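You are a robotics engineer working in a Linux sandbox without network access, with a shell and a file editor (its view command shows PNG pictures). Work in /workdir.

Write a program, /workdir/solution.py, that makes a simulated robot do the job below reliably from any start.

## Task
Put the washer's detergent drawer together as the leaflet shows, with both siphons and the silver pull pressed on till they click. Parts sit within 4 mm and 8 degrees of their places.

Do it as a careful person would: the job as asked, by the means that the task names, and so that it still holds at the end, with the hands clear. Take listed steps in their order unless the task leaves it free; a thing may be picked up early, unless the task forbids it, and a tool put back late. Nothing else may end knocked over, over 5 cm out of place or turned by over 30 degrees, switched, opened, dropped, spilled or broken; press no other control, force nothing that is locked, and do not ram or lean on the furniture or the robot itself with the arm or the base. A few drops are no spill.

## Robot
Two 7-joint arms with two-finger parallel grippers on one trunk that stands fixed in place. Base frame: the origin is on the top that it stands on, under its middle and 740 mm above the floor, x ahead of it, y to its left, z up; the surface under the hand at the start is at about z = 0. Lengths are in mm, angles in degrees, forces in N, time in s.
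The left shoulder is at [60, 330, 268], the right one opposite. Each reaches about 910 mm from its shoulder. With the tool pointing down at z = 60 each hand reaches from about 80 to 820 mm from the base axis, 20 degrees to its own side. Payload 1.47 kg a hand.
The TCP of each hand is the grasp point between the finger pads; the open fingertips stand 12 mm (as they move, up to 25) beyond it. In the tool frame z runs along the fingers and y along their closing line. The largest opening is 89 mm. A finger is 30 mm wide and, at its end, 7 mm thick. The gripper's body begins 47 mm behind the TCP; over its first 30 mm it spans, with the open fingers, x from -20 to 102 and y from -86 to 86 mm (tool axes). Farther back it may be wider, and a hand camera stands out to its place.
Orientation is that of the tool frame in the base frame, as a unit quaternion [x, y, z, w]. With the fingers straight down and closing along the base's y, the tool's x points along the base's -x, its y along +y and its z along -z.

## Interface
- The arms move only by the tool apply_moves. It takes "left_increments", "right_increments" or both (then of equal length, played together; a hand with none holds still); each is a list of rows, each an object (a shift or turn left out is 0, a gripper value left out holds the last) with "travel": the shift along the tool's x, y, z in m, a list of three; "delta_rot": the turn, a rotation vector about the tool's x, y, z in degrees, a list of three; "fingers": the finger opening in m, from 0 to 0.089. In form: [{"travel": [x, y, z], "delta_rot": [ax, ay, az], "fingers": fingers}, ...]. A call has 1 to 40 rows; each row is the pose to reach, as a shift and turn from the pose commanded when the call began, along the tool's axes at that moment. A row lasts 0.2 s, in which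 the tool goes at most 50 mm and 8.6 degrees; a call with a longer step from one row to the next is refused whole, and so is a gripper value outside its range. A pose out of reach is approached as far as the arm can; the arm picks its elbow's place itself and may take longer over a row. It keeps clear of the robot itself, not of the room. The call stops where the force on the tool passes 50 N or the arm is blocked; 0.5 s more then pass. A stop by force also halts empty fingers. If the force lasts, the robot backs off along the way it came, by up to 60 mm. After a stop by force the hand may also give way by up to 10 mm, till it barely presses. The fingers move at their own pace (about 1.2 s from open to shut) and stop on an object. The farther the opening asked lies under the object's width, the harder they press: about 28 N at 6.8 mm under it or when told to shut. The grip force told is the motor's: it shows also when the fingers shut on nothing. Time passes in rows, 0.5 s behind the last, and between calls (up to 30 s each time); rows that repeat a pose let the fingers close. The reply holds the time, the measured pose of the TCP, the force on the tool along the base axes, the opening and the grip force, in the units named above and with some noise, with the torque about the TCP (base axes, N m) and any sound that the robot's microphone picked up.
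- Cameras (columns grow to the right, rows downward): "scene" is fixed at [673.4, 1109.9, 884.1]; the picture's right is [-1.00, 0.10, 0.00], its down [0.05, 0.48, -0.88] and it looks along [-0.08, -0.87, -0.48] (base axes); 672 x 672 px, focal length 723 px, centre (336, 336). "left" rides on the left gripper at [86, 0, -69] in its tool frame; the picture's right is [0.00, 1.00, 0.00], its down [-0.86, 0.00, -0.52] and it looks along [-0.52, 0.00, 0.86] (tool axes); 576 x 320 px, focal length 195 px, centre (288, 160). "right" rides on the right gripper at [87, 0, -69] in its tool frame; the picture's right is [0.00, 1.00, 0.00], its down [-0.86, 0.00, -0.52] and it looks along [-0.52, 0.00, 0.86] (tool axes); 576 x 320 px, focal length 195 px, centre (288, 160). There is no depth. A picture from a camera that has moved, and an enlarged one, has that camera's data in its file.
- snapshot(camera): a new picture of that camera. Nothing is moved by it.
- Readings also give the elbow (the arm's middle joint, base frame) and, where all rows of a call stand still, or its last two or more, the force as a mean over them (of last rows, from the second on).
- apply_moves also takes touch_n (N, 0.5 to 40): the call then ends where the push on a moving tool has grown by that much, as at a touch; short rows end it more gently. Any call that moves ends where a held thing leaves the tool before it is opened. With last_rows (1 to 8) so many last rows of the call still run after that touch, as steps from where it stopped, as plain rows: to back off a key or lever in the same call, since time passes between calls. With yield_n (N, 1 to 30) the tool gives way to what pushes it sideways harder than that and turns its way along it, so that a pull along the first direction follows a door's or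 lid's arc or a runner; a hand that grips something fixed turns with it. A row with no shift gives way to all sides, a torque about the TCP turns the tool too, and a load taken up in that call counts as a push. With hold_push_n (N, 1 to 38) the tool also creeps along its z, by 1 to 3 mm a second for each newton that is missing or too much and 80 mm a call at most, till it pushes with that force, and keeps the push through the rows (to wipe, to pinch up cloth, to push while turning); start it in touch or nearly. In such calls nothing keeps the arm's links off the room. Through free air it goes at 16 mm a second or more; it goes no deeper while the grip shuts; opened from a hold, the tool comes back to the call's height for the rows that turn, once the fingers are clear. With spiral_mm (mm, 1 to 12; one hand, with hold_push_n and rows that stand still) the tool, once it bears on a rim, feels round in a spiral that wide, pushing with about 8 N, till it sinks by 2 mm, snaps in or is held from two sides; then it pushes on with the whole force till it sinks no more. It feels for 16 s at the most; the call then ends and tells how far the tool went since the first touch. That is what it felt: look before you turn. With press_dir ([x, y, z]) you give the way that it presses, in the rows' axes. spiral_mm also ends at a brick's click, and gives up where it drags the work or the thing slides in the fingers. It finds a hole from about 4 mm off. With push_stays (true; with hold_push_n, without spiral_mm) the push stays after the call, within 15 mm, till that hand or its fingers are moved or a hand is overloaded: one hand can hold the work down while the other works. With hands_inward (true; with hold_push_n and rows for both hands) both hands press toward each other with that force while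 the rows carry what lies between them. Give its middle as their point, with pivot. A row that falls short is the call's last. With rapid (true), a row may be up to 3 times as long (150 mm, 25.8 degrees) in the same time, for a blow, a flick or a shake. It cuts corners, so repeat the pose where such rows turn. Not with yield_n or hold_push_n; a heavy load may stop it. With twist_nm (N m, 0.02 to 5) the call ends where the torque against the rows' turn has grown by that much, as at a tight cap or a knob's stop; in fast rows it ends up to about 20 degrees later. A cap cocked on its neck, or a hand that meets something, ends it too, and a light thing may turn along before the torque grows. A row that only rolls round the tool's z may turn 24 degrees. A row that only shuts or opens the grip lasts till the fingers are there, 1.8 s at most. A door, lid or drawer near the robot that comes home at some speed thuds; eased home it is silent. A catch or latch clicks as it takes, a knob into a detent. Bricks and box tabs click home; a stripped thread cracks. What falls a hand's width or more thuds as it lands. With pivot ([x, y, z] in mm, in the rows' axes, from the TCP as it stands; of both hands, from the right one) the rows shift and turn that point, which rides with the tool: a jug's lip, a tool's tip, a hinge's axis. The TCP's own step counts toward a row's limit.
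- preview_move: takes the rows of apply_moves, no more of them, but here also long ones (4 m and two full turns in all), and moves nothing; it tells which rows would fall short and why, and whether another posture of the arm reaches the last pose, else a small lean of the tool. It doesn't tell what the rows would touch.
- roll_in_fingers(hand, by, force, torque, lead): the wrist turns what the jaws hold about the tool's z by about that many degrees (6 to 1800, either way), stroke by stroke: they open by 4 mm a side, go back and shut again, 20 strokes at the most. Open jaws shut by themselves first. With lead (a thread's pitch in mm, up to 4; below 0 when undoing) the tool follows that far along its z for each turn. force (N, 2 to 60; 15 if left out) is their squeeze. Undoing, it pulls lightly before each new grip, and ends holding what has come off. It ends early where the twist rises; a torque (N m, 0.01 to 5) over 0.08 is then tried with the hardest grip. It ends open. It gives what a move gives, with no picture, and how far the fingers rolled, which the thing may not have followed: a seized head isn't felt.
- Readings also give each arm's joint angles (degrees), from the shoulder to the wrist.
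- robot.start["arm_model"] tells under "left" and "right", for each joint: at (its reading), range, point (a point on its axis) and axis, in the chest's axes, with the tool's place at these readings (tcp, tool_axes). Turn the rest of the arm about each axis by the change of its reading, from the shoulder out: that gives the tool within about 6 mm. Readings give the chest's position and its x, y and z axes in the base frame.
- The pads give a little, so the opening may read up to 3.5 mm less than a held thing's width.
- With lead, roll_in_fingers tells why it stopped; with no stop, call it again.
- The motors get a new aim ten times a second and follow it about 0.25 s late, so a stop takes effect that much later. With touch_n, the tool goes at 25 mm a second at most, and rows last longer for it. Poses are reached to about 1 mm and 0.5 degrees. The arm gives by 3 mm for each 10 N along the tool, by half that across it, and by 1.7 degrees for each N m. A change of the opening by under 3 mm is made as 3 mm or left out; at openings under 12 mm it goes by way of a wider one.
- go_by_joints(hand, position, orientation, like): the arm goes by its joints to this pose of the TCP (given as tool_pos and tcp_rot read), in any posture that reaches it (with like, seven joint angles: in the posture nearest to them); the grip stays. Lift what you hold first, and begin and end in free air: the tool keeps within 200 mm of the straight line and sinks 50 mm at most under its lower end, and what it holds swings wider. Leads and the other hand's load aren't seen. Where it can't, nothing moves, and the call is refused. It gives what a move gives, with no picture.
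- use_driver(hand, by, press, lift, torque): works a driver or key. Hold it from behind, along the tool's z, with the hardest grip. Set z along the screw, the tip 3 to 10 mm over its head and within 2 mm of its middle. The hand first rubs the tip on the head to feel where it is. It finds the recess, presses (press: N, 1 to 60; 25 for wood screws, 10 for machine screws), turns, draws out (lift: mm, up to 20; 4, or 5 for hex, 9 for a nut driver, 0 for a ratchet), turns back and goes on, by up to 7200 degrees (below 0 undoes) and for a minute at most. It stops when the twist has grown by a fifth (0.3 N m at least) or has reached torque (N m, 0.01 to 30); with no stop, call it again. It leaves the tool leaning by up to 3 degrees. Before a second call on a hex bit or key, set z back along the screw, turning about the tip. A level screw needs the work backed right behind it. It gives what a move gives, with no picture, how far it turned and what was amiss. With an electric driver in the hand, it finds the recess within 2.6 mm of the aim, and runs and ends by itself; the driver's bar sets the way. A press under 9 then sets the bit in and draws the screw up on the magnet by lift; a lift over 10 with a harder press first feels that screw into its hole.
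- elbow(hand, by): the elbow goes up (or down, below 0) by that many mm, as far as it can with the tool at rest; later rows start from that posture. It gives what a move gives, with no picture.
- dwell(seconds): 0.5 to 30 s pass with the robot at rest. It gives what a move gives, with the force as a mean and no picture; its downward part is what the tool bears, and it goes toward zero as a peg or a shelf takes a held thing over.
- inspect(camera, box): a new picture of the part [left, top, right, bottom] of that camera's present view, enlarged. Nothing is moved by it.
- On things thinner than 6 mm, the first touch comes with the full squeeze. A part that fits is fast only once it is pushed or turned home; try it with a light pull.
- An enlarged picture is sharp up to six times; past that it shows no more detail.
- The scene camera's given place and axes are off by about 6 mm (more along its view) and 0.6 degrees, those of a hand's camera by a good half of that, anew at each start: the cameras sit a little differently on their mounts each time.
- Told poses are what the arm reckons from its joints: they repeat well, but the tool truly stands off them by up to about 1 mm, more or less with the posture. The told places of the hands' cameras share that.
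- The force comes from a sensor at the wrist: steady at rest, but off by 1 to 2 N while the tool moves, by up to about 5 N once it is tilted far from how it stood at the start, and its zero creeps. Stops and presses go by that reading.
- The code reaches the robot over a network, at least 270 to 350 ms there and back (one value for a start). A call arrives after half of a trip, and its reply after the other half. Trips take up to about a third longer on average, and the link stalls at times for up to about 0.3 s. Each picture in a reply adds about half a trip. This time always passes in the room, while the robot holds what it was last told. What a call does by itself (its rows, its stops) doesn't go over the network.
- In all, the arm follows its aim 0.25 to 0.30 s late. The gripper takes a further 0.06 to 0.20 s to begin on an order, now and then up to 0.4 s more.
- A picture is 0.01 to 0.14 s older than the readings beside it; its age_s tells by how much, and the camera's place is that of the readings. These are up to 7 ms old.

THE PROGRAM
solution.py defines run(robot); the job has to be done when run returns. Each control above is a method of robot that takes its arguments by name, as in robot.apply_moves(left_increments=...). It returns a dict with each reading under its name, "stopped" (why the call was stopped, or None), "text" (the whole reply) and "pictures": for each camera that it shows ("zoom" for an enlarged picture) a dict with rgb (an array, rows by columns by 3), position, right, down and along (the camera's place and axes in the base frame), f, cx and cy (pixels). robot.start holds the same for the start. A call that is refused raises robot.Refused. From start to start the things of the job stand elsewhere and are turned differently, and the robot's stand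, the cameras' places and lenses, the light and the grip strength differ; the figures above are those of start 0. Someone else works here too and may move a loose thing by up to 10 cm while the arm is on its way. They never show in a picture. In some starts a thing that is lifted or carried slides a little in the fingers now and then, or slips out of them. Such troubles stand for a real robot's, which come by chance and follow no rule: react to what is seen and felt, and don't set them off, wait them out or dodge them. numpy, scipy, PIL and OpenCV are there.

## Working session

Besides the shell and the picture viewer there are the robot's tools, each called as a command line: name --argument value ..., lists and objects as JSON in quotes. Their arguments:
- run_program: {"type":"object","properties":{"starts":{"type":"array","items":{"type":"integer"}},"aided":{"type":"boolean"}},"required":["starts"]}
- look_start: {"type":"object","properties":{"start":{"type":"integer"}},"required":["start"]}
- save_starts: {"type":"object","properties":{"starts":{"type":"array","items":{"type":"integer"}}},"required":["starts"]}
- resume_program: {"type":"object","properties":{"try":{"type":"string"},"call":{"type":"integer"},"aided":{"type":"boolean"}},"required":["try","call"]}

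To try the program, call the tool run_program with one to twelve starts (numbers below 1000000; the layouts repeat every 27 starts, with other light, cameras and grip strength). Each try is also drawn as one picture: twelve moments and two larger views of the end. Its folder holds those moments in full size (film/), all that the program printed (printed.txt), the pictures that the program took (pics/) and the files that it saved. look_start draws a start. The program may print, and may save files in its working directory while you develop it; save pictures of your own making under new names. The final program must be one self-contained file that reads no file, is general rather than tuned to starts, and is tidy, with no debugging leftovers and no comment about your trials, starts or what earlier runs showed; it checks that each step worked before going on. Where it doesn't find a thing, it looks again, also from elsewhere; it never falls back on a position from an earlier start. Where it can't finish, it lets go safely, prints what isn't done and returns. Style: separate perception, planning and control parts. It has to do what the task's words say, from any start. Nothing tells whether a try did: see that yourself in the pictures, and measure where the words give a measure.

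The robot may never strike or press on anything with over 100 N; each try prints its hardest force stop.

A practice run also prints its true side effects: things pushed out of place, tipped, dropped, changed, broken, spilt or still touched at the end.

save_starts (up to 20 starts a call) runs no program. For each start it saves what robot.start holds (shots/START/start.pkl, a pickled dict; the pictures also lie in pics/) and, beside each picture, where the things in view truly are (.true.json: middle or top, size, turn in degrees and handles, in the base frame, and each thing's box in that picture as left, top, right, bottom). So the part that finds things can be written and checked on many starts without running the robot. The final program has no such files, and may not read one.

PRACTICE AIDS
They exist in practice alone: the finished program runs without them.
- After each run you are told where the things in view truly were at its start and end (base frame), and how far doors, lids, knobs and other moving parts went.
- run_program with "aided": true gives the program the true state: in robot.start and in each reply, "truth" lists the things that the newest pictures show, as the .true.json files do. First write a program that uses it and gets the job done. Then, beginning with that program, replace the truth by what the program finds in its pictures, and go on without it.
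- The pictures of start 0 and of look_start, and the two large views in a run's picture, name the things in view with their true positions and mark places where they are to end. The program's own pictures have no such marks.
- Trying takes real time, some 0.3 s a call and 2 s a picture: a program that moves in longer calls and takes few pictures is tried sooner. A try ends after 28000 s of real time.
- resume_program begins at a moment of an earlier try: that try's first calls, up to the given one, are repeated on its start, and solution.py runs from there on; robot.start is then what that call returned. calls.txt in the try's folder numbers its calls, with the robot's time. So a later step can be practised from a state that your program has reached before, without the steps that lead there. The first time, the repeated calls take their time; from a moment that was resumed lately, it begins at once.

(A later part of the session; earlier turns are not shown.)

```bash
cd /workdir; cat src/scene.py src/hand.py
```

```text
class Scene:
    """What is known of where the things are."""

    def __init__(self):
        self.shell, (self.leaflet, *self.boards), self.parts = drawer()

    def known(self, *but):
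        """The things that have been found and aren't in a hand."""
        things = self.leaflet, *self.boards, self.shell, *(part for part in self.parts if not part.held)
        return [thing for thing in things if thing.pose is not None and thing not in but]

    def put(self, thing, at):
        """Notes a thing's pose; what is fitted to it goes along, and so does what lies on a board that was moved."""
        moved = thing in self.boards and thing.pose is not None and gap(thing.pose, at)[0] > 15
        for part in (part for part in self.known() if part in self.parts):
            local = moved and apply(inverse(thing.pose), part.middle)
            if (part.fitted and part.base is thing) or (moved and (np.abs(local) < thing.shape.high)[:2].all()):
                self.put(part, at @ inverse(thing.pose) @ part.pose)
        thing.pose = at


def refit(shape, guess, view, play, others, axes=np.eye(3), reach=2):
    """A pose that is known to within `reach` as one more picture corrects it, and its support."""
    reaches = [r for r in (6, 6, 4, 3, 2, 2, 1.4, 1, 0.7, 0.5, 0.4) if r <= reach]
    at = fit(shape, guess, [view], play, reaches, others, axes, trust=30)
    return at, support(shape, at, [view], others, 0.4)[0]


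def fit_held(part, view, hold, spot, others):
    """How a part that was pinched at a spot sits in the fingers, and its support.

    Mostly it has just sunk a little. Where that doesn't fit it may have slid, and failing that, swung far round.
    """
    tool, guess, results = view.tool, view.tool @ inverse(hold), []
    pads, down = pose(apply(guess, spot), tool[:3, :3]), -unit(tool[2, :3] * (1, 0, 1))

    def moved(x, z, by):
        return pads @ pose((x, 0, z), turn(Y, by)) @ inverse(pads) @ guess

    def consider(start, play, doubt):
        at, share = refit(part.shape, start, view, play, others, tool[:3, :3])
        results.append((share - doubt, inverse(at) @ tool, share))

    def best():
        return max(results, key=lambda result: result[0])[1:]

    for by in (0, 3, 6, 9):
        consider(moved(by * down[0], by * down[2], 0), (1, 1, 1, 0.7, 1.2, 0.7), by / 150)
    if best()[1] < 0.55:
        for x, z, by in itertools.product((0, -4, 4, -9, 9), (0, -4, 4, 9), (0, -10, 10)):
            consider(moved(x, z, by), (3, 1, 3, 0.7, 5, 0.7), 0.12 + np.linalg.norm([x, z, by / 2]) / 200)
    if best()[1] < 0.63:
        grid = itertools.product(range(-24, 25, 3), range(-12, 16, 3), range(-98, 99, 7))
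        starts = np.array([moved(*change) for change in grid])
        for start in _peaks(Probe(part, [view], others), starts, 3, range(6), 10):
            middles = apply(start, part.shape.middle), apply(guess, part.shape.middle)
            if angle(start[:3, 2], guess[:3, 2]) > 15 or np.linalg.norm(np.subtract(*middles)) > 12:
                consider(start, (3, 1, 3, 3, 8, 4), 0.22)
    return best()


def fit_hung(part, view, others):
    """The pose of a part that hangs on the shell with some play; with its support."""
    results = []
    for shift in itertools.product((0, -2.5, 2.5), (0, -1.5, 1.5, -3, 3), (0,)):
        at, share = refit(part.shape, part.pose @ pose(shift), view, (1, 1, 0.4, 0.1, 0.1, 0.5), others)
        results.append((share - gap(at, part.pose)[0] / 25, at, share))
        if results[0][2] > 0.5:
            break
    return max(results, key=lambda result: result[0])[1:]


def fit_offered(part, view, tool, others):
    """The pose of a part that another tool holds, in whose fingers it may have slid; with its support."""
    results = []
    for slide in itertools.product((0, -4, 4, -8, 8), (0,), (0, -4, 4, -8, 8)):
        guess = shifted(part.pose, tool[:3, :3] @ slide)
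        at, share = refit(part.shape, guess, view, (2.5, 2.5, 2.5, 1.5, 1.5, 1.5), others)
        results.append((share - np.linalg.norm(slide) / 80, at, share))
    return max(results, key=lambda result: result[0])[1:]


def _in_sight(view, points, others):
    seen = view.shows(points)
    for other in others:
        seen &= ~other.shape.pierced(apply(inverse(other.pose), view.camera[:3, 3]), apply(inverse(other.pose), points))
    return seen


def _ribs(flap, at, view, others):
    """How plainly three ribs show near a flap's top."""
    heights, face = np.arange(42.5, 51.5, 0.25), 2.2 * np.sign(apply(inverse(at), view.camera[:3, 3])[1])
    points = apply(at, [(x, face, z) for z in heights for x in range(-9, 10, 3)])
    tones = _sample(view.tones, view.project(points).reshape(len(heights), -1, 2)).mean(axis=(1, 2))
    waves = (np.gradient(tones) * np.exp(2j * np.pi * heights / 3)).reshape(3, -1).sum(axis=1)
    return 12 * max((waves * np.exp(-1j * np.angle(waves.sum()))).real.min(), 0) * _in_sight(view, points, others).all()


def _rim(cup, at, view, others):
    """How much brighter than its inside the cup's rim shows, beyond what the rounded edges of its bottom do."""
    around = turn(Z, np.arange(0, 360, 10)[:, None]) @ X
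    square = around / np.abs(around).max(axis=1, keepdims=True)
    rim, inside = (apply(at, square * (29 - inset, 23.5 - inset, 0) + cup.high[2] * Z) for inset in (0, 4))
    seen = _in_sight(view, rim, others) & (unit(view.camera[:3, 3] - rim) @ at[:3, 2] > 0.3)
    rim, inside = _sample(view.tones, view.project(np.stack([rim, inside]))).mean(axis=2)
    return 5 * ((rim - inside - 0.22) * seen).mean()


def _hooks(panel, at, view, others):
    """How many more of the panel's edges the picture bears out than it would by chance."""
    share, count = support(panel, at, [view], others)
    return (share - 0.3) * count / 15


def right_way_round(part, at, views, others):
    """Of the poses that share a part's outline, the one that shows its mark best; and whether that is beyond doubt."""
    plainness, pivot, axis, spins = {"ribs": (_ribs, part.shape.middle, Y, [180]), "hooks": (_hooks, -7 * Y, Z, [180]),
                                     "rim": (_rim, part.shape.middle, X, [90, 180, 270])}[part.mark]
    guesses = [at @ pose(pivot, turn(axis, spin)) @ pose(-pivot) for spin in spins]
    ways = [at] + [fit(part.shape, guess, views, LOOSE, (1, 0.7, 0.5), others) for guess in guesses]
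    scores = np.array([sum(plainness(part.shape, way, view, others) for view in views) for way in ways])
    scores += [0.3 * way[2, 2] for way in ways]
    log("mark", part.name, scores)  # dev
    return ways[scores.argmax()], (scores > scores.max() - 1).sum() == 1


# ======================================================================================================================
# Control
# ======================================================================================================================
STILL, UPWARD = np.zeros(6), np.eye(6)[2]  # twists of the tool


class Setback(Exception):
    """A step didn't work out."""


class Hand:
    """One arm with its gripper and camera."""

    def __init__(self, robot, name):
        self.robot, self.name = robot, name
        self.arm = Arm(robot.start["arm_model"][name], np.array(robot.start["chest position"]))
        self.mount, self.white = np.eye(4), np.float32([0.02, -0.07])
        self.other = self.part = self.grip = None
        self.snaps = 0
        self._note(robot.start)
        self.home = self.joints
        self.lens = View(robot.start["pictures"][name], self)

    def _note(self, reply):
        self.tool = pose(reply[f"{self.name}_tool_pos"], Rotation.from_quat(reply[f"{self.name}_tcp_rot"]).as_matrix())
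        self.joints = np.array(reply[f"{self.name}_joint angles"])
        self.width = reply[f"{self.name}_width"]
        self.force = np.array(reply[f"{self.name}_wrist_force"])
        self.snaps += any(sound in str(reply.get("heard")) for sound in ("snap", "click"))
        if self.part:
            self.part.pose = self.tool @ inverse(self.grip.hold)
        return reply

    def bear(self, part, grip):
        """Notes what the fingers hold, and how."""
        self.part, self.grip = part, grip
        part.held, part.pose = True, self.tool @ inverse(grip.hold)

    def forget_load(self):
        if self.part:
            self.part.held, self.part, self.grip = False, None, None

    def pinches(self, width):
        """Whether the shut fingers stand as far apart as something of this width keeps them."""
        return max(width - 4.5, 1.2) < self.width < width + 1.5

    def skin(self, opening=None):
        """Points on the hand and its load, in the tool frame; of empty fingers also at another opening."""
        if self.part:
            return loaded_skin(self.part, self.grip)
        return np.vstack([hand_skin(round(width)) for width in {self.width, opening or self.width}])

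    def picture(self, target=None, radius=None):
        """A picture of all that the camera sees, or one enlarged to a radius around a target."""
        lens = self.lens
        if target is not None:
            target = apply(lens.tool @ inverse(self.tool), target)
            half = np.clip(radius / lens.grain(target) / lens.size[1], 1 / 12, 1 / 2) * lens.size
            middle = np.clip(lens.project(target), half, lens.size - half)
        if target is None or half[1] > 0.45 * lens.size[1]:
            reply = self.robot.snapshot(camera=self.name)
        else:
            box = np.r_[middle - half, middle + half].round().astype(int).tolist()
            reply = self.robot.inspect(camera=self.name, box=box)
        return View(next(iter(reply["pictures"].values())), self)

    def run(self, twists, opening=None, **options):
        """Plays rows, each a shift and turn from the present pose, along the base's axes."""
        rows = []
        for twist in twists:
            travel, spin = np.reshape(twist, (2, 3)) @ self.tool[:3, :3]
            rows.append({"travel": (travel / 1000).tolist(), "delta_rot": spin.tolist()})
            if opening is not None:
                rows[-1]["fingers"] = float(np.clip(opening, 0, FULL_OPENING)) / 1000
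        return self._note(self.robot.apply_moves(**{f"{self.name}_increments": rows}, **options))

    def slide(self, goal, step=20.0, **options):
        """Goes to a pose in a straight line, by rows of about this length; tells why it was stopped, if it was."""
        twist = twist_between(self.tool, goal)
        count = int(np.clip(np.ceil(max(np.linalg.norm(twist[:3]) / step, np.linalg.norm(twist[3:]) / 5)), 1, 40))
        return self.run([twist * (k + 1) / count for k in range(count)], **options)["stopped"]

    def rise(self, by, step=15.0, **options):
        return self.slide(shifted(self.tool, by * Z), step, **options)

    def settle(self, goal, spots, tolerance):
        """Comes down on a pose till the spots that ride with the tool are right; tiny moves alone would stick."""
        for _ in range(6):
            miss = apply(goal, spots) - apply(self.tool, spots)
            if np.abs(miss * (1, 1, 0.3)).max() < tolerance:
                break
            twist = twist_between(self.tool, goal)
            if np.linalg.norm(twist[:3]) > 25 or np.linalg.norm(twist[3:]) > 6:
                reason = self.slide(shifted(goal, 8 * Z), 5, touch_n=6)
            else:
                reason = self.run([twist + height * UPWARD for height in (8, 8, 5, 2, 0)], touch_n=10)["stopped"]
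            if reason:
                raise Setback(f"the approach was {reason}")
        log("settled", _, np.abs(miss).max(axis=0))  # dev

    def set_fingers(self, opening):
        self.run([STILL] * 2, opening)

    def swing(self, posture, splits=3):
        """Goes to a posture by the joints; a leg of the way that is refused is made in halves."""
        for stop in self.arm.stops(self.joints, posture):
            tool = self.arm.forward(stop)[0]
            try:
                reply = self.robot.go_by_joints(hand=self.name, position=tool[:3, 3].tolist(), like=stop.tolist(),
                                                orientation=Rotation.from_matrix(tool[:3, :3]).as_quat().tolist())
            except self.robot.Refused as refusal:
                log("refused", refusal, self.joints, stop)  # dev
                if not splits:
                    raise Setback("the arm finds no way there") from refusal
                self.swing((self.joints + stop) / 2, splits - 1)
                self.swing(stop, splits - 1)
                continue
            if self._note(reply)["stopped"]:
                raise Setback(f"the swing was {reply['stopped']}")
            if np.abs(self.joints - stop).max() > 15: log("off posture", self.joints, stop)  # dev


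class Arms:
    """Moves the hands through free air, one at a time."""

    def __init__(self, robot, scene):
        self.scene = scene
        self.hands = left, right = Hand(robot, "left"), Hand(robot, "right")
        left.other, right.other = right, left

    def loaded(self):
        return next((hand for hand in self.hands if hand.part), None)

    def nearest(self, point):
        return min(self.hands, key=lambda hand: np.linalg.norm(hand.arm.shoulder - point))

    def reach(self, hand, parked=True):
        """Where a hand can go once the other is parked, or with the other where it is now."""
        return Reach(hand, Terrain(self.scene.known()), hand.other.home if parked else hand.other.joints)

    def reaches(self, first, part):
        """Where either hand can go for a part."""
        terrain = Terrain(self.scene.known(part))
        return [Reach(hand, terrain, hand.other.home) for hand in (first, first.other)]

    def clear_the_way(self):
        """Lifts both hands over everything and takes them to their sides, from where they overlook the table."""
        for hand in self.hands:
            hand.rise(max(0, 350 - hand.tool[2, 3]), 40, opening=NARROW)
        for hand in self.hands:
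            self.choose_home(hand)
        for hand in self.hands:
            hand.swing(hand.home)

    def choose_home(self, hand):
        """Finds where to park a hand: as far out as its shoulder is free to turn."""
        reach, side, options = self.reach(hand), np.sign(hand.arm.shoulder[1]), []
        for y in range(480, 200, -40):
            tool = pose((320, side * y, 360), tool_down(-side * 115))
            posture, cost = reach.posture(tool)
            if posture is not None:
                options.append((cost - y / 120 + 20 * (not reach.route(tool, posture, hand.skin())), posture))
        hand.home = min(options, key=lambda option: option[0], default=(0, hand.home))[1]

    def park(self, hand):
        if np.abs(hand.joints - hand.home).max() > 15:
            reach = self.reach(hand, parked=False)
            if not reach.route(hand.arm.forward(hand.home)[0], hand.home, hand.skin()):
                self.choose_home(hand)
            self._travel(reach, hand.arm.forward(hand.home)[0], hand.home, hand.skin())

    def go_over(self, reach, tool, posture, opening=None):
        """Takes a hand over the things to a pose, or to above it; empty fingers take on the opening there."""
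        hand = reach.hand
        self.park(hand.other)
        self._travel(reach, tool, posture, hand.skin(opening))
        if opening is not None and not hand.part and abs(opening - hand.width) > 2:
            hand.set_fingers(opening)
        if hand.tool[2, 3] > tool[2, 3] + 110:
            hand.slide(shifted(tool, 90 * Z))

    def go(self, reach, tool, posture, opening=None):
        self.go_over(reach, tool, posture, opening)
        if reach.hand.tool[2, 3] > tool[2, 3] + 3 and reach.hand.slide(tool, 5, touch_n=6):
            raise Setback("something is in the way")

    def go_beside(self, hand, berth):
        """Takes an empty hand to a berth in the air beside the other, which stays where it is."""
        self._travel(self.reach(hand, parked=False), berth.tool, berth.posture, hand.skin(berth.opening))
        if reason := hand.slide(berth.tool, 5, opening=berth.opening, touch_n=8):
            raise Setback(f"the approach was {reason}")

    @staticmethod
    def _travel(reach, tool, posture, skin):
        hand = reach.hand
        for _ in range(4):
            route = reach.route(tool, posture, skin)
            if route and route[0][2, 3] < hand.tool[2, 3] + 3:
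                for stop in route[1]:
                    hand.swing(stop)
                return
            if reason := hand.slide(shifted(route[0], Z) if route else shifted(hand.tool, 40 * Z), 20):
                raise Setback(f"the lift was {reason}")
        raise Setback("the arm finds no way there")
```

```bash
cd /workdir; cat src/room.py; cat dev_tail.py
```

```text
TRAVEL_HEIGHT = 84  # over every part, wherever it may have been put


class Terrain:
    """A height map of things, which are thereby solid down to the table, and copies of it widened by margins."""
    MARGINS = (0, 1, 2, 3, 5, 8, 12, 18, 26)

    def __init__(self, things):
        extent = np.vstack([TABLE_MIDDLE] + [apply(t.pose, t.shape.skin) for t in things])[:, :2].astype(int)
        self.corner, self.size = extent.min(axis=0) - 32, np.ptp(extent, axis=0) + 64
        top = np.zeros(self.size, np.float32)
        for thing in things:
            for solid in thing.shape.solids:
                self._draw(top, solid, thing.pose)
        self.maps = {0: top}
        for inner, outer in zip(self.MARGINS, self.MARGINS[1:]):
            disc = cv2.getStructuringElement(cv2.MORPH_ELLIPSE, (2 * (outer - inner) + 1,) * 2)
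            self.maps[outer] = cv2.dilate(self.maps[inner], disc)

    def _draw(self, top, solid, at):
        cells = self._cells(apply(at, solid.skin(400.0)))
        low, high = np.maximum(np.min(cells, axis=1) - 2, 0), np.minimum(np.max(cells, axis=1) + 3, self.size)
        x, y = np.ogrid[low[0]:high[0], low[1]:high[1]]
        normals, offsets = solid.planes()
        normals = normals @ at[:3, :3].T
        above, below = np.inf, -np.inf
        for normal, offset in zip(normals, offsets + normals @ at[:3, 3]):
            room = offset - normal[0] * (x + self.corner[0]) - normal[1] * (y + self.corner[1])
            if normal[2] >= 0:
                above = np.minimum(above, room / (normal[2] + 1e-9))
            else:
                below = np.maximum(below, room / normal[2])
        patch = top[low[0]:high[0], low[1]:high[1]]
        np.maximum(patch, np.where(above > below, above, 0), out=patch)

    def _cells(self, points):
        return tuple(np.clip((points[..., k] - self.corner[k] + 0.5).astype(int), 0, self.size[k] - 1) for k in (0, 1))

    def height(self, points, margin=0):
        return self.maps[margin][self._cells(points)]

    def headroom(self, points, margin=0):
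        """The least height of the points over what lies within the margin around them."""
        return (points[..., 2] - self.height(points, margin)).min(axis=-1)

    def leeway(self, points):
        """The widest margin that the points keep sideways, or 0 if they touch something."""
        cells, kept = self._cells(points), 0
        for margin in self.MARGINS[1:6]:
            if (points[:, 2] - self.maps[margin][cells]).min() < 1.5:
                break
            kept = margin
        return kept


class Reach:
    """Where one arm can go among the things, the robot's columns and mast, and the other arm in a given posture."""
    UNDERSIDE = unit([v for v in itertools.product((-1, 0, 1), (-1, 0, 1), (-1, 0)) if any(v)])

    def __init__(self, hand, terrain, beside):
        self.hand, self.arm, self.terrain, other = hand, hand.arm, terrain, hand.other.arm
        # Till the tall leaflet has been found, the shoulder's housing is kept turned away from the table.
        self.least_turn = -180 if terrain.maps[0].max() > 200 else 20
        columns = [np.r_[arm.shoulder[:2], z] for arm in (self.arm, other) for z in (30, 110, 190, 270)]
        columns += [(-20, 0, z) for z in range(30, 700, 80)]
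        tool, balls = other.forward(beside)
        self.balls = np.vstack([columns, balls, apply(tool, [CAMERA[:3, 3], 10 * Z])])
        self.radii = np.r_[np.full(len(columns), 70), Arm.BALL_RADII, 45, 60]

    def clearance(self, postures):
        """How far the links of each posture keep from the things and from the rest of the robot."""
        balls, housing = self.arm.forward(postures)[1], self.arm.housing(postures)
        margins = Terrain.MARGINS[::-1]
        margin = np.select([self.terrain.headroom(housing, m) > 8 for m in margins], margins, -20)
        underside = Arm.BALL_RADII[:9, None, None] * self.UNDERSIDE
        underside[:2, :, 2] *= 0.75  # the upper arm is wider than it is thick
        gaps = np.linalg.norm(balls[:, :, None] - self.balls, axis=-1) - Arm.BALL_RADII[:, None] - self.radii
        gaps[:, :5, :4] = np.inf
        links = self.terrain.headroom(balls[:, :9, None] + underside, 18).min(axis=1)
        return np.min([np.maximum(2 * margin - 10, margin / 2), links, gaps.min(axis=(1, 2))], axis=0)

    def off_robot(self, points):
        return (np.linalg.norm(points[..., None, :] - self.balls, axis=-1) > self.radii + 5).all()

    def posture(self, tool, near=None):
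        """The best free posture for a tool pose, and its cost: with the elbow up, or else close to `near`."""
        spare, twist = (10, 95) if near is None else (4, max(95, abs(near[2]) + 15))
        q = self.arm.inverse(tool, spare)
        q = q[(q[:, 0] > self.least_turn) & (np.abs(q[:, 2]) < twist) & (q[:, 3] > 12) & (q[:, 3] < 160)]
        if not len(q) or not self.off_robot(apply(tool, hand_skin(FULL_OPENING)[::12])):
            return None, np.inf
        if near is None:
            balls = self.arm.forward(q)[1]
            line, elbow = unit(balls[:, 7] - self.arm.shoulder), balls[:, 2] - self.arm.shoulder
            side = unit(cross(Z, line))
            swivel = np.degrees(np.arctan2((elbow * side).sum(1), (elbow * cross(line, side)).sum(1)))
            cost = (swivel / 20) ** 2 + (q[:, 2] / 90) ** 2 + (q[:, 4] / 110) ** 2
            cost += np.abs(q - self.hand.joints).sum(axis=1) / 300
            cost += np.clip([np.abs(q[:, 6]) - 140, 35 - q[:, 3], 30 - q[:, 5]], 0, None).sum(axis=0) / 12
        else:
            cost = np.abs(q - near).max(axis=1) / 20
        best = np.argsort(cost)[:30]
        room = self.clearance(q[best])
        cramp = 3 * _ramp(room, 40, 0) + 12 * _ramp(room, 9, 0) if near is None else 0
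        cost = np.where((room >= 1) & (cost[best] < 5), cost[best] + cramp, np.inf)
        return (q[best[cost.argmin()]], cost.min()) if np.isfinite(cost.min()) else (None, np.inf)

    def sweep_clear(self, start, end, skin):
        """Whether the arm, and the points that ride with its tool, pass high and free from one posture to another."""
        path = np.linspace(start, end, int(np.abs(end - start).max() / 2) + 2)
        tools, room = self.arm.forward(path)[0], self.clearance(path)
        points = skin @ tools[:, :3, :3].transpose(0, 2, 1) + tools[:, None, :3, 3]
        return (points[..., 2].min() > TRAVEL_HEIGHT and (self.terrain.headroom(points, 26) > 22).all()
                and (room > min(5, room[0] - 2)).all() and self.off_robot(points[1:, ::8]))

    def beeline(self, start, end, skin, level):
        """Postures between two others that keep the tool on the straight way, and its skin over a level."""
        first, last = self.arm.forward(np.array([start, end]))[0][:, :3, 3]
        count, stops = int(max(np.linalg.norm(last - first) / 90, np.abs(end - start).max() / 50)) + 2, []
        for spot, near in zip(np.linspace(first, last, count)[1:-1], np.linspace(start, end, count)[1:-1]):
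            stops.append(self.posture(_lifted(pose(spot, self.arm.forward(near)[0][:3, :3]), skin, level), near)[0])
        return stops

    def route(self, goal, posture, skin, origin=None):
        """The lowest free way to a tool pose, if any: a pose to rise to, and the postures from there to above the goal.

        A load, held now or to be taken at the `origin`, goes by the beeline where it can, so as to stay over the table.
        """
        here, joints = origin or (self.hand.tool, self.hand.joints)
        ways = [self.beeline] * bool(self.hand.part or origin) + [lambda *_: [], lambda *_: [self.hand.home]]
        for way, level in itertools.product(ways, TRAVEL_HEIGHT + np.array([3, 12, 25, 50, 90, 140, 200, 260])):
            risen = _lifted(here, skin, level)
            start, strain = self.posture(risen, joints) if risen[2, 3] > here[2, 3] else (joints, 0)
            end, stretch = self.posture(_lifted(goal, skin, level), posture)
            if np.isfinite(strain + stretch):
                stops = [start, *way(start, end, skin, level), end]
                if (all(stop is not None for stop in stops)
                        and all(self.sweep_clear(*leg, skin) for leg in itertools.pairwise(stops))):
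                    return risen, stops[1:]
        return None


def _lifted(tool, skin, level):
    """The tool pose, raised as far as it takes for the points that ride with it to be over a level."""
    return shifted(tool, max(0, level - apply(tool, skin)[:, 2].min()) * Z)


def tool_down(heading, pitch=0.0):
    """The tool pointing down with its camera facing `heading`; a pitch tips the fingers the way that it faces."""
    return turn(Z, heading) @ turn(Y, 180 - pitch)


def plan_view(reach, target, distance, earlier, skin, hiding, variety):
    """A tool pose and posture that show the target from another side than the earlier camera poses did.

    With a `variety` over 0 the camera is to be turned differently as well; below 0 the wrist is spared.
    """
    here, options = reach.hand.tool @ CAMERA, []
    for heading, pitch in itertools.product(range(0, 360, 30), (-30, -15, 0, 15, 30)):
        rot = tool_down(heading, pitch) @ CAMERA[:3, :3]
        for across, down, extra in itertools.product((-0.6, 0, 0.6), (-0.35, 0), (0, 60, 140)):
            sight = rot @ unit([across, down, 1])
            if sight[2] > -0.66:
                continue
            fresh = min([np.linalg.norm(sight - unit(target - c[:3, 3]))
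                         + max(variety, 0) * np.linalg.norm(rot - c[:3, :3]) for c in earlier], default=-sight[2])
            score = min(fresh, 0.8 + 3 * max(variety, 0)) + min(variety, 0) * np.linalg.norm(rot - here[:3, :3])
            options.append((score - extra / 250 - abs(pitch) / 400, pose(target - (distance + extra) * sight, rot)))
    for _, camera in sorted(options, key=lambda option: -option[0]):
        tool = camera @ inverse(CAMERA)
        points = apply(tool, skin)
        free = points[:, 2].min() > TRAVEL_HEIGHT + 3 and reach.terrain.headroom(points, 26) > 30
        if free and not hiding(camera[:3, 3]):
            posture, cost = reach.posture(tool)
            if cost < 4:
                yield tool, posture


# ---- development harness (never part of the final program)
import pickle, time, traceback, copy, os
np.set_printoptions(precision=2, suppress=True, linewidth=220)
DEV = dict(calls=0, truth={}, time=0, views=[], t0=time.time())
TN = {'shell': 'detergent drawer shell', 'leaflet': 'detergent drawer leaflet', 'front panel': 'drawer front panel', 'silver pull': 'silver drawer pull'}
def _fmt(a):
    if isinstance(a, (float, np.floating)): return f'{a:.2f}'
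    if isinstance(a, list): return '[' + ' '.join(_fmt(x) for x in a) + ']'
    return ' '.join(str(a).split())
_print = print
def log(*a):
    with open('log.txt', 'a') as f: _print(f"[{DEV['calls']} v{len(DEV['views']) - 1} {DEV['time']:.0f}s]", *map(_fmt, a), file=f)
def print(*a):
    log('PRINT', *a); DEV['prints'] = DEV.get('prints', 0) + 1
    if DROPS and not any(w in str(a[0]) for w in ('LOST', 'TRUE', 'Traceback', 'Stopped', 'together')): return
    _print(f"[{DEV['calls']}]", *[str(x)[:600 if 'Traceback' not in str(x) else 3000][-700:] for x in a])
def verdict():
    T = DEV['truth']; s = T.get('detergent drawer shell')
    if not s: return
    sc = Scene(); R = turn(Z, s['yaw']); sc.shell.pose = pose(s['centre'] - R @ sc.shell.shape.middle, R); out = []
    for p in sc.parts:
        p.pose = p.base.pose @ pose(p.seat); t = T.get(TN.get(p.name, p.name))
        if t:
            d = np.linalg.norm(p.middle - t['centre']); y = abs((t['yaw'] - s['yaw'] + 180 / p.twins) % (360 / p.twins) - 180 / p.twins) * (p.twins < 3)
            out.append((d, max(y, t['tilt']), p.name))
    print('TRUE worst', f"{max(out)[0]:.1f} mm {max(out)[2]}, {max(o[1] for o in out):.0f} deg; off:", [o[2] for o in out if o[0] > 3.5 or o[1] > 7], f'real {time.time() - DEV["t0"]:.0f}s')
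def truth(t, at):
    tr = DEV['truth'].get(TN.get(t.name, t.name))
    if not tr or at is None: return ''
    d = apply(at, t.shape.middle) - tr['centre']
    return f"|T d={np.round(d, 1)} tilt {angle(at[:3, 2], Z):.0f}/{tr['tilt']:.0f} dyaw {(yaw_of(at) - tr['yaw'] + 180 / t.twins) % (360 / t.twins) - 180 / t.twins:.1f}"
def describe(tr):
    g, a, b = tr.grip, tr.taking, tr.leaving
    if not b: return f"{tr.reach.hand.name} PASS cost {tr.cost:.1f} grip {g.cost:.1f} w{g.width:.0f} pick tilt {angle(a.tool[:3, 2], -Z):.0f} open {a.opening} c{a.cost:.1f} skims {g.skims}"
    return (f"{tr.reach.hand.name} to seat cost {tr.cost:.1f} grip {g.cost:.1f} w{g.width:.0f} pick tilt {angle(a.tool[:3, 2], -Z):.0f} camup {a.tool[2, 0] > 0} open {a.opening} c{a.cost:.1f}"
            f" | place tilt {angle(b.tool[:3, 2], -Z):.0f} open {b.opening} drop {b.drop} c{b.cost:.1f}")
class Spy:
    def __init__(s, robot): s._r = robot; s.start = robot.start; s.Refused = robot.Refused; s._see(robot.start)
    def _see(s, r):
        DEV['time'] = r.get('time', DEV['time'])
        for t in r.get('truth') or []: 
            o = DEV['truth'].get(t['name']); DEV['truth'][t['name']] = t
            if o and ('leaflet' in t['name'] or 'board' in t['name'] or 'shell' in t['name']) and np.linalg.norm(np.subtract(o['centre'], t['centre'])) > 3.5: log('SHIFT', t['name'], o['centre'], t['centre'])
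    def __getattr__(s, name):
        def call(**k):
            r = getattr(s._r, name)(**k); s._see(r); DEV['calls'] += 1
            if r.get('stopped') and ('touch_n' not in k or 'changed by as much' not in r['stopped']) and 'spiral_mm' not in k: log('STOPPED', name, r['stopped'])
            tr = DEV['truth'].get('detergent drawer leaflet')
            if tr and 'job' in DEV and 'left_joint angles' in r:
                lf = DEV['job'].scene.leaflet; R = turn(Z, tr['yaw']); inv = inverse(pose(tr['centre'] - R @ lf.shape.middle, R))
                for h in DEV['job'].arms.hands:
                    q = np.array(r[h.name + '_joint angles']); d = lf.shape.distance(apply(inv, h.arm.housing(q))).min()
                    if d < DEV.get('near', 15) - 1: DEV['near'] = d; log('NEAR LEAFLET', name, h.name, d, q)
            for key in r:
                if ('sound' in key or 'heard' in key) and r[key]: log('SOUND', key, r[key])
            return r
        return call
_view_init = View.__init__
def _logged_init(s, picture, hand):
    _view_init(s, picture, hand)
    z = {k: v for k, v in picture.items() if k != 'rgb'}
    z.update(png=cv2.imencode('.png', picture['rgb'])[1], hand=hand.name, tool=hand.tool, width=hand.width, mount=hand.mount, white=hand.white, call=DEV['calls'], truth=dict(DEV['truth']),
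             poses={t.name: t.pose for t in DEV['job'].scene.known() + [p for p in DEV['job'].scene.parts if p.held]} if 'job' in DEV else {})
    s.index = len(DEV['views']); DEV['views'].append(z)
View.__init__ = _logged_init
def checkpoint(job, tag):
    state = dict(calls=DEV['calls'], things={t.name: (t.pose, getattr(t, 'fitted', False)) for t in job.scene.known()}, start=DEV['start'],
                 hands={h.name: (h.mount, h.white, h.home, h.tool, h.joints, h.width) for h in job.arms.hands})
    pickle.dump(state, open(f'state_{DEV["calls"]}.pkl', 'wb')); log('CHECKPOINT', tag, f'real {time.time() - DEV["t0"]:.0f}s')
_job_init, _fit_part, _prepare, _run = Job.__init__, Job.fit_part, Job.prepare, run
def _init(s, robot): _job_init(s, robot); DEV['job'] = s
def _fit(s, part):
    if part.fitted: return
    if STOP_AT and STOP_AT in part.name: raise Setback('dev stop')
    if DROPS and part.name in DEV.setdefault('lost', []): return
    checkpoint(s, part.name)
    try: _fit_part(s, part)
    except Setback:
        if not DROPS: raise
        DEV['lost'].append(part.name); print('LOST', part.name, DEV['truth'].get(TN.get(part.name, part.name), {}).get('centre'))
        if s.arms.loaded(): s.withdraw()
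def _resume(s):
    st = DEV['state']
    for t in (s.scene.leaflet, *s.scene.boards, s.scene.shell, *s.scene.parts):
        if t.name in st['things']: t.pose, t.fitted = st['things'][t.name]; t.clicked = t.fitted and t.clicks
    for h in s.arms.hands: h.mount, h.white, h.home, h.tool, h.joints, h.width = st['hands'][h.name]
    DEV['calls'] = st['calls']
Job.__init__, Job.fit_part = _init, _fit
_swing, _settle = Hand.swing, Hand.settle
def _due(h, *phases):
    if not DROPS or not h.part or h.part.name in DEV.setdefault('dropped', set()) or not any(d in h.part.name for d in DROPS.split(',')): return False
    return DEV.setdefault('phase', {}).setdefault(h.part.name, DEV['rng'].choice(['lift', 'swing', 'swing', 'swing', 'over', 'near'])) in phases
def _drop(h):
    p = h.part; DEV['dropped'].add(p.name); h.set_fingers(h.width + 12); h.rise(20); h.set_fingers(0)
    log('DROP', p.name, DEV['phase'][p.name], apply(inverse(DEV['job'].scene.shell.pose), p.middle)); raise Setback('dev drop')
def _sw(h, posture, splits=3):
    if _due(h, 'lift'): _drop(h)
    if _due(h, 'swing') and DEV['rng'].random() < 0.4: _swing(h, h.joints + DEV['rng'].uniform(0.1, 0.95) * (posture - h.joints)); _drop(h)
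    _swing(h, posture, splits)
def _se(h, *a):
    if _due(h, 'over', 'swing'): _drop(h)
    _settle(h, *a)
    if _due(h, 'near'): _drop(h)
Hand.swing, Hand.settle = _sw, _se
def run(robot):
    DEV['rng'] = np.random.default_rng(int(abs(robot.start['left_tool_pos'][0]) * 10) + SEED)
    spy = Spy(robot)
    if RESUME:
        DEV['state'] = pickle.loads(__import__('base64').b64decode(RESUME)); spy.start = DEV['state']['start']; Job.prepare = _resume
    DEV['start'] = {k: v for k, v in spy.start.items() if k not in ('text', 'truth', 'pictures')}
    DEV['start']['pictures'] = {n: dict(p, rgb=np.zeros(p['rgb'].shape, bool)[..., :1].astype(np.uint8)) for n, p in spy.start['pictures'].items() if n != 'scene'}
    try: _run(spy)
    except Exception: print(traceback.format_exc())
    verdict(); log('END', f'real {time.time() - DEV["t0"]:.0f}s')
    pickle.dump((DEV['views'], DEV['truth']), open('log.pkl', 'wb'))
```

```bash
cd /workdir; ./show.sh 035_start1004 | tail -80 | cut -c1-220; cat show.sh
```

```text
[514 v169 1028s] in view 167.00
[514 v169 1028s] confirm front panel 0.76 [-0.28 -0.69 0.03 -0.28 -0.03 -0.07] |T d=[0. 0.5 1. ] tilt 0/0 dyaw 0.4
[514 v169 1028s] settled 0 [0.46 0.18 0.43]
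[515 v169 1032s] down [ 0.02 -0.17 0.36 0.21 0.06 0.11]
[516 v169 1034s] shut 13.90 [ 0.2 0. -0.5]
[518 v170 1036s] held 0.74 13.90 [ 0. -0.01 -0.3 0.09 -0.04 -0.04] |T d=[0.2 0.3 1.6] tilt 0/0 dyaw 0.3
[524 v171 1046s] held 0.68 13.90 [ 0.04 -0.03 -0.08 -0.1 0.04 0.44] |T d=[ 0.3 -0.5 1.6] tilt 0/1 dyaw -0.2
[525 v172 1046s] follow shell 0.65 [ 0.08 0.64 0.18 -0.01 0.01 -0.19] |T d=[-0.6 1. 0.3] tilt 0/0 dyaw -0.1
[527 v172 1053s] settled 2 [0.74 0.14 0.73]
[528 v173 1053s] held 0.69 13.90 [ 0.05 -0.32 -0.15 0.02 0.01 0.37] |T d=[-0.4 0.6 1.8] tilt 0/1 dyaw -0.1
[529 v174 1053s] follow shell 0.57 [ 0.04 0.37 0.16 -0.01 0. -0.05] |T d=[-0.5 1.3 0.4] tilt 0/0 dyaw -0.1
[535 v174 1067s] settled 5 [1.19 0.92 0.51]
[536 v175 1067s] held 0.69 13.90 [ 0.22 -0.43 0.17 -0.12 0.69 0.46] |T d=[-0.4 0.4 1. ] tilt 1/1 dyaw 0.1
[537 v176 1067s] follow shell 0.59 [ 0.9 0.33 0.14 -0.01 0. 0.06] |T d=[-0.6 1.7 0.6] tilt 0/0 dyaw -0.1
[543 v176 1080s] settled 5 [0.77 0.22 0.19]
[544 v176 1084s] lead 14.15 [-0.1 -0.3 -1. ] [ -0.38 0.12 -14.15 -0.46 0.17 -0.11]
[545 v176 1088s] in 0.46 [ 0.2 -0.5 -0.7] [-0.95 -0.85 -0.46 -0.95 0.15 -0.02]
[548 v177 1091s] follow shell 0.62 [ 1.32 0.74 0.06 -0.01 0.01 0.06] |T d=[-0.3 1.4 0.6] tilt 0/0 dyaw 0.0
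[549 v178 1091s] glance front panel 0.71 [ 0.27 0.61 -1.08 0.39 -1.5 0.06] |T d=[-0.6 1.5 0.6] tilt 2/1 dyaw 0.1
[549 v178 1091s] CHECK front panel True [0.74 -0.12 1.55]
[549 v178 1091s] CHECKPOINT silver pull real 1146s
[557 v181 1105s] find silver pull 38 0.67 [2.21 2.20 2.20 2.20] |T d=[-0.7 1.8 1. ] tilt 2/0 dyaw 0.2
[559 v183 1105s] plan right to seat cost 4.3 grip 0.2 w32 pick tilt 2 camup False open 48 c1.3 | place tilt 2 open 48 drop 0 c2.8
[563 v184 1118s] in view 132.50
[563 v184 1118s] confirm silver pull 0.65 [-0.18 -0.53 0.39 0.06 0.08 0.11] |T d=[-0.8 1.2 1.4] tilt 2/0 dyaw 0.3
[565 v184 1123s] settled 2 [0.17 0.72 0.54]
[566 v184 1125s] down [-0.31 0.28 -0.59 -0.18 0.2 0.06]
[567 v184 1127s] shut 32.00 [ 0.4 -0.1 0. ]
[569 v185 1129s] held 0.60 32.00 [ 0.05 -1.06 0.38 0.11 -0.15 0.25] |T d=[0. 1. 1.7] tilt 1/0 dyaw -0.2
[574 v186 1138s] held 0.72 32.00 [ 0.5 -0.02 2.23 0.26 0.35 0.05] |T d=[-0.3 0.7 -0.6] tilt 2/3 dyaw 0.1
[575 v187 1138s] follow shell 0.53 [-0.1 -0.58 -0. -0.01 0.01 0.04] |T d=[-0.4 0.8 0.6] tilt 0/0 dyaw 0.0
[575 v187 1138s] follow front panel 0.62 [-0.06 0.51 0.05 -0.01 -0. 0.07] |T d=[-0.7 1.3 0.6] tilt 2/1 dyaw 0.2
[577 v187 1143s] settled 2 [0.8 0.03 0.61]
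[580 v187 1148s] DROP silver pull near [ -0.97 -128.67 104.34]
[580 v187 1148s] PRINT The silver pull: dev drop.
[580 v187 1148s] find silver pull 38 0 [2.21 2.20 2.20 2.20] 
[580 v187 1148s] find silver pull 170 0 [2.21 2.20 2.20 2.20] 
[580 v187 1148s] find silver pull 38 0 [2.21 2.20 2.20 2.20] 
[602 v196 1194s] find silver pull 280 0.25 [1.13 1.07 1.06 1.06] |T d=[ 2.9 -240.6 -52.1] tilt 58/2 dyaw -1.7
[602 v196 1194s] find silver pull 38 0 [1.13 1.07 1.06 1.06] 
[637 v211 1276s] find silver pull 550 0.30 [1.17 1.13 1.13 1.12] |T d=[299.7 -74.3 -51.4] tilt 4/2 dyaw 175.0
[644 v214 1320s] find silver pull 38 0.28 [1.06 1.03 1.03 1.01] |T d=[289.7 -29.3 -50.7] tilt 5/2 dyaw -4.8
[644 v214 1320s] PRINT The silver pull: the silver pull isn't to be seen.
[644 v214 1320s] find silver pull 38 0 [1.06 1.03 1.03 1.01] 
[644 v214 1320s] find silver pull 170 0 [1.06 1.03 1.03 1.01] 
[644 v214 1320s] find silver pull 38 0 [1.06 1.03 1.03 1.01] 
[665 v223 1366s] find silver pull 280 0.25 [1.12 1.11 1.11 1.10] |T d=[ 3.2 -241. -51.4] tilt 56/2 dyaw -1.6
[665 v223 1366s] find silver pull 38 0 [1.12 1.11 1.11 1.10] 
[700 v238 1454s] find silver pull 550 0.45 [1.18 1.12 1.10 1.10] |T d=[186.4 105.1 -38. ] tilt 73/2 dyaw -88.7
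[709 v241 1504s] find silver pull 38 0.52 [1.36 1.33 1.32 1.29] |T d=[218.8 63.2 7.2] tilt 5/2 dyaw 0.1
[711 v243 1504s] plan left to seat cost 4.5 grip 0.5 w32 pick tilt 5 camup False open 48 c1.2 | place tilt 2 open 48 drop 0 c2.8
[714 v244 1516s] in view 132.50
[714 v244 1516s] confirm silver pull 0.28 [-1.17 -0.54 -0.08 0.13 -0.03 -0.39] |T d=[217.6 62.7 7.1] tilt 5/2 dyaw -0.3
[714 v244 1516s] PRINT The silver pull: it is no longer there.
[723 v247 1529s] find silver pull 38 0.71 [1.53 1.53 1.53 1.53] |T d=[1.9 1.5 2.8] tilt 3/2 dyaw -0.0
[731 v252 1542s] find shell 130 0.64 [1.83 1.83 1.28 0.93] |T d=[-0.3 0.7 0. ] tilt 0/0 dyaw 0.1
[736 v255 1550s] glance silver pull 0.72 [-1.62 0.16 -0.89 0.07 0.24 -0.01] |T d=[0.3 1.7 1.9] tilt 3/2 dyaw -0.0
[737 v255 1553s] settled 1 [0.49 0.17 0.38]
[738 v255 1556s] touch 1.83 [ 0.1 -0.7 0.5]
[739 v255 1558s] press 1.63 [ 0.1 -0.2 3.2]
[740 v255 1559s] SOUND heard snap
[740 v255 1559s] press 0.23 [-2.1 -0.6 8. ]
[742 v256 1562s] follow shell 0.59 [ 0.31 0.55 0.17 -0.01 0.01 -0.06] |T d=[0. 1.2 0.2] tilt 0/0 dyaw 0.1
[742 v256 1562s] follow front panel 0.68 [-0.17 -0.54 0.01 -0. -0. -0.23] |T d=[0.5 1.2 0.1] tilt 2/2 dyaw -0.0
[743 v257 1562s] glance silver pull 0.66 [ 0.31 0.55 1.17 0.51 -0.17 0.51] |T d=[0.2 1.7 0.9] tilt 3/2 dyaw 0.2
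[743 v257 1562s] CHECK silver pull True [0.50 1.03 1.44]
[753 v261 1577s] find shell 20 0.60 [1.75 1.75 0.74 0.52] |T d=[0. 1.1 0. ] tilt 0/0 dyaw 0.1
[753 v261 1577s] FINAL pink siphon True 0.70 [0.22 -0.06 0.37]
[753 v261 1577s] FINAL blue siphon True 0.70 [0.70 -0.75 1.67]
[753 v261 1577s] FINAL release catch True 0.68 [0.30 0.32 0.43]
[753 v261 1577s] FINAL orange flap True 0.65 [0.40 0.65 0.54]
[753 v261 1577s] FINAL teal flap True 0.70 [0.45 0.33 0.46]
[753 v261 1577s] FINAL dark sieve True 0.76 [0.35 -0.50 0.89]
[753 v261 1577s] FINAL slotted cover True 0.71 [1.04 1.20 0.73]
[753 v261 1577s] FINAL gel cup True 0.65 [0.74 0.39 0.40]
[753 v261 1577s] FINAL front panel True 0.62 [1.48 0.61 0.87]
[753 v261 1577s] FINAL silver pull True 0.68 [0.95 -0.42 0.36]
[754 v261 1583s] PRINT The drawer is put together.
[754 v261 1583s] PRINT TRUE worst 1.6 mm silver pull, 2 deg; off: [] real 1609s
[754 v261 1583s] END real 1609s
#!/bin/bash
# show.sh run [grep -v pattern] [width]
grep -vE "${2:-recheck}" runs/$1/log.txt | cut -c1-${3:-230}
```

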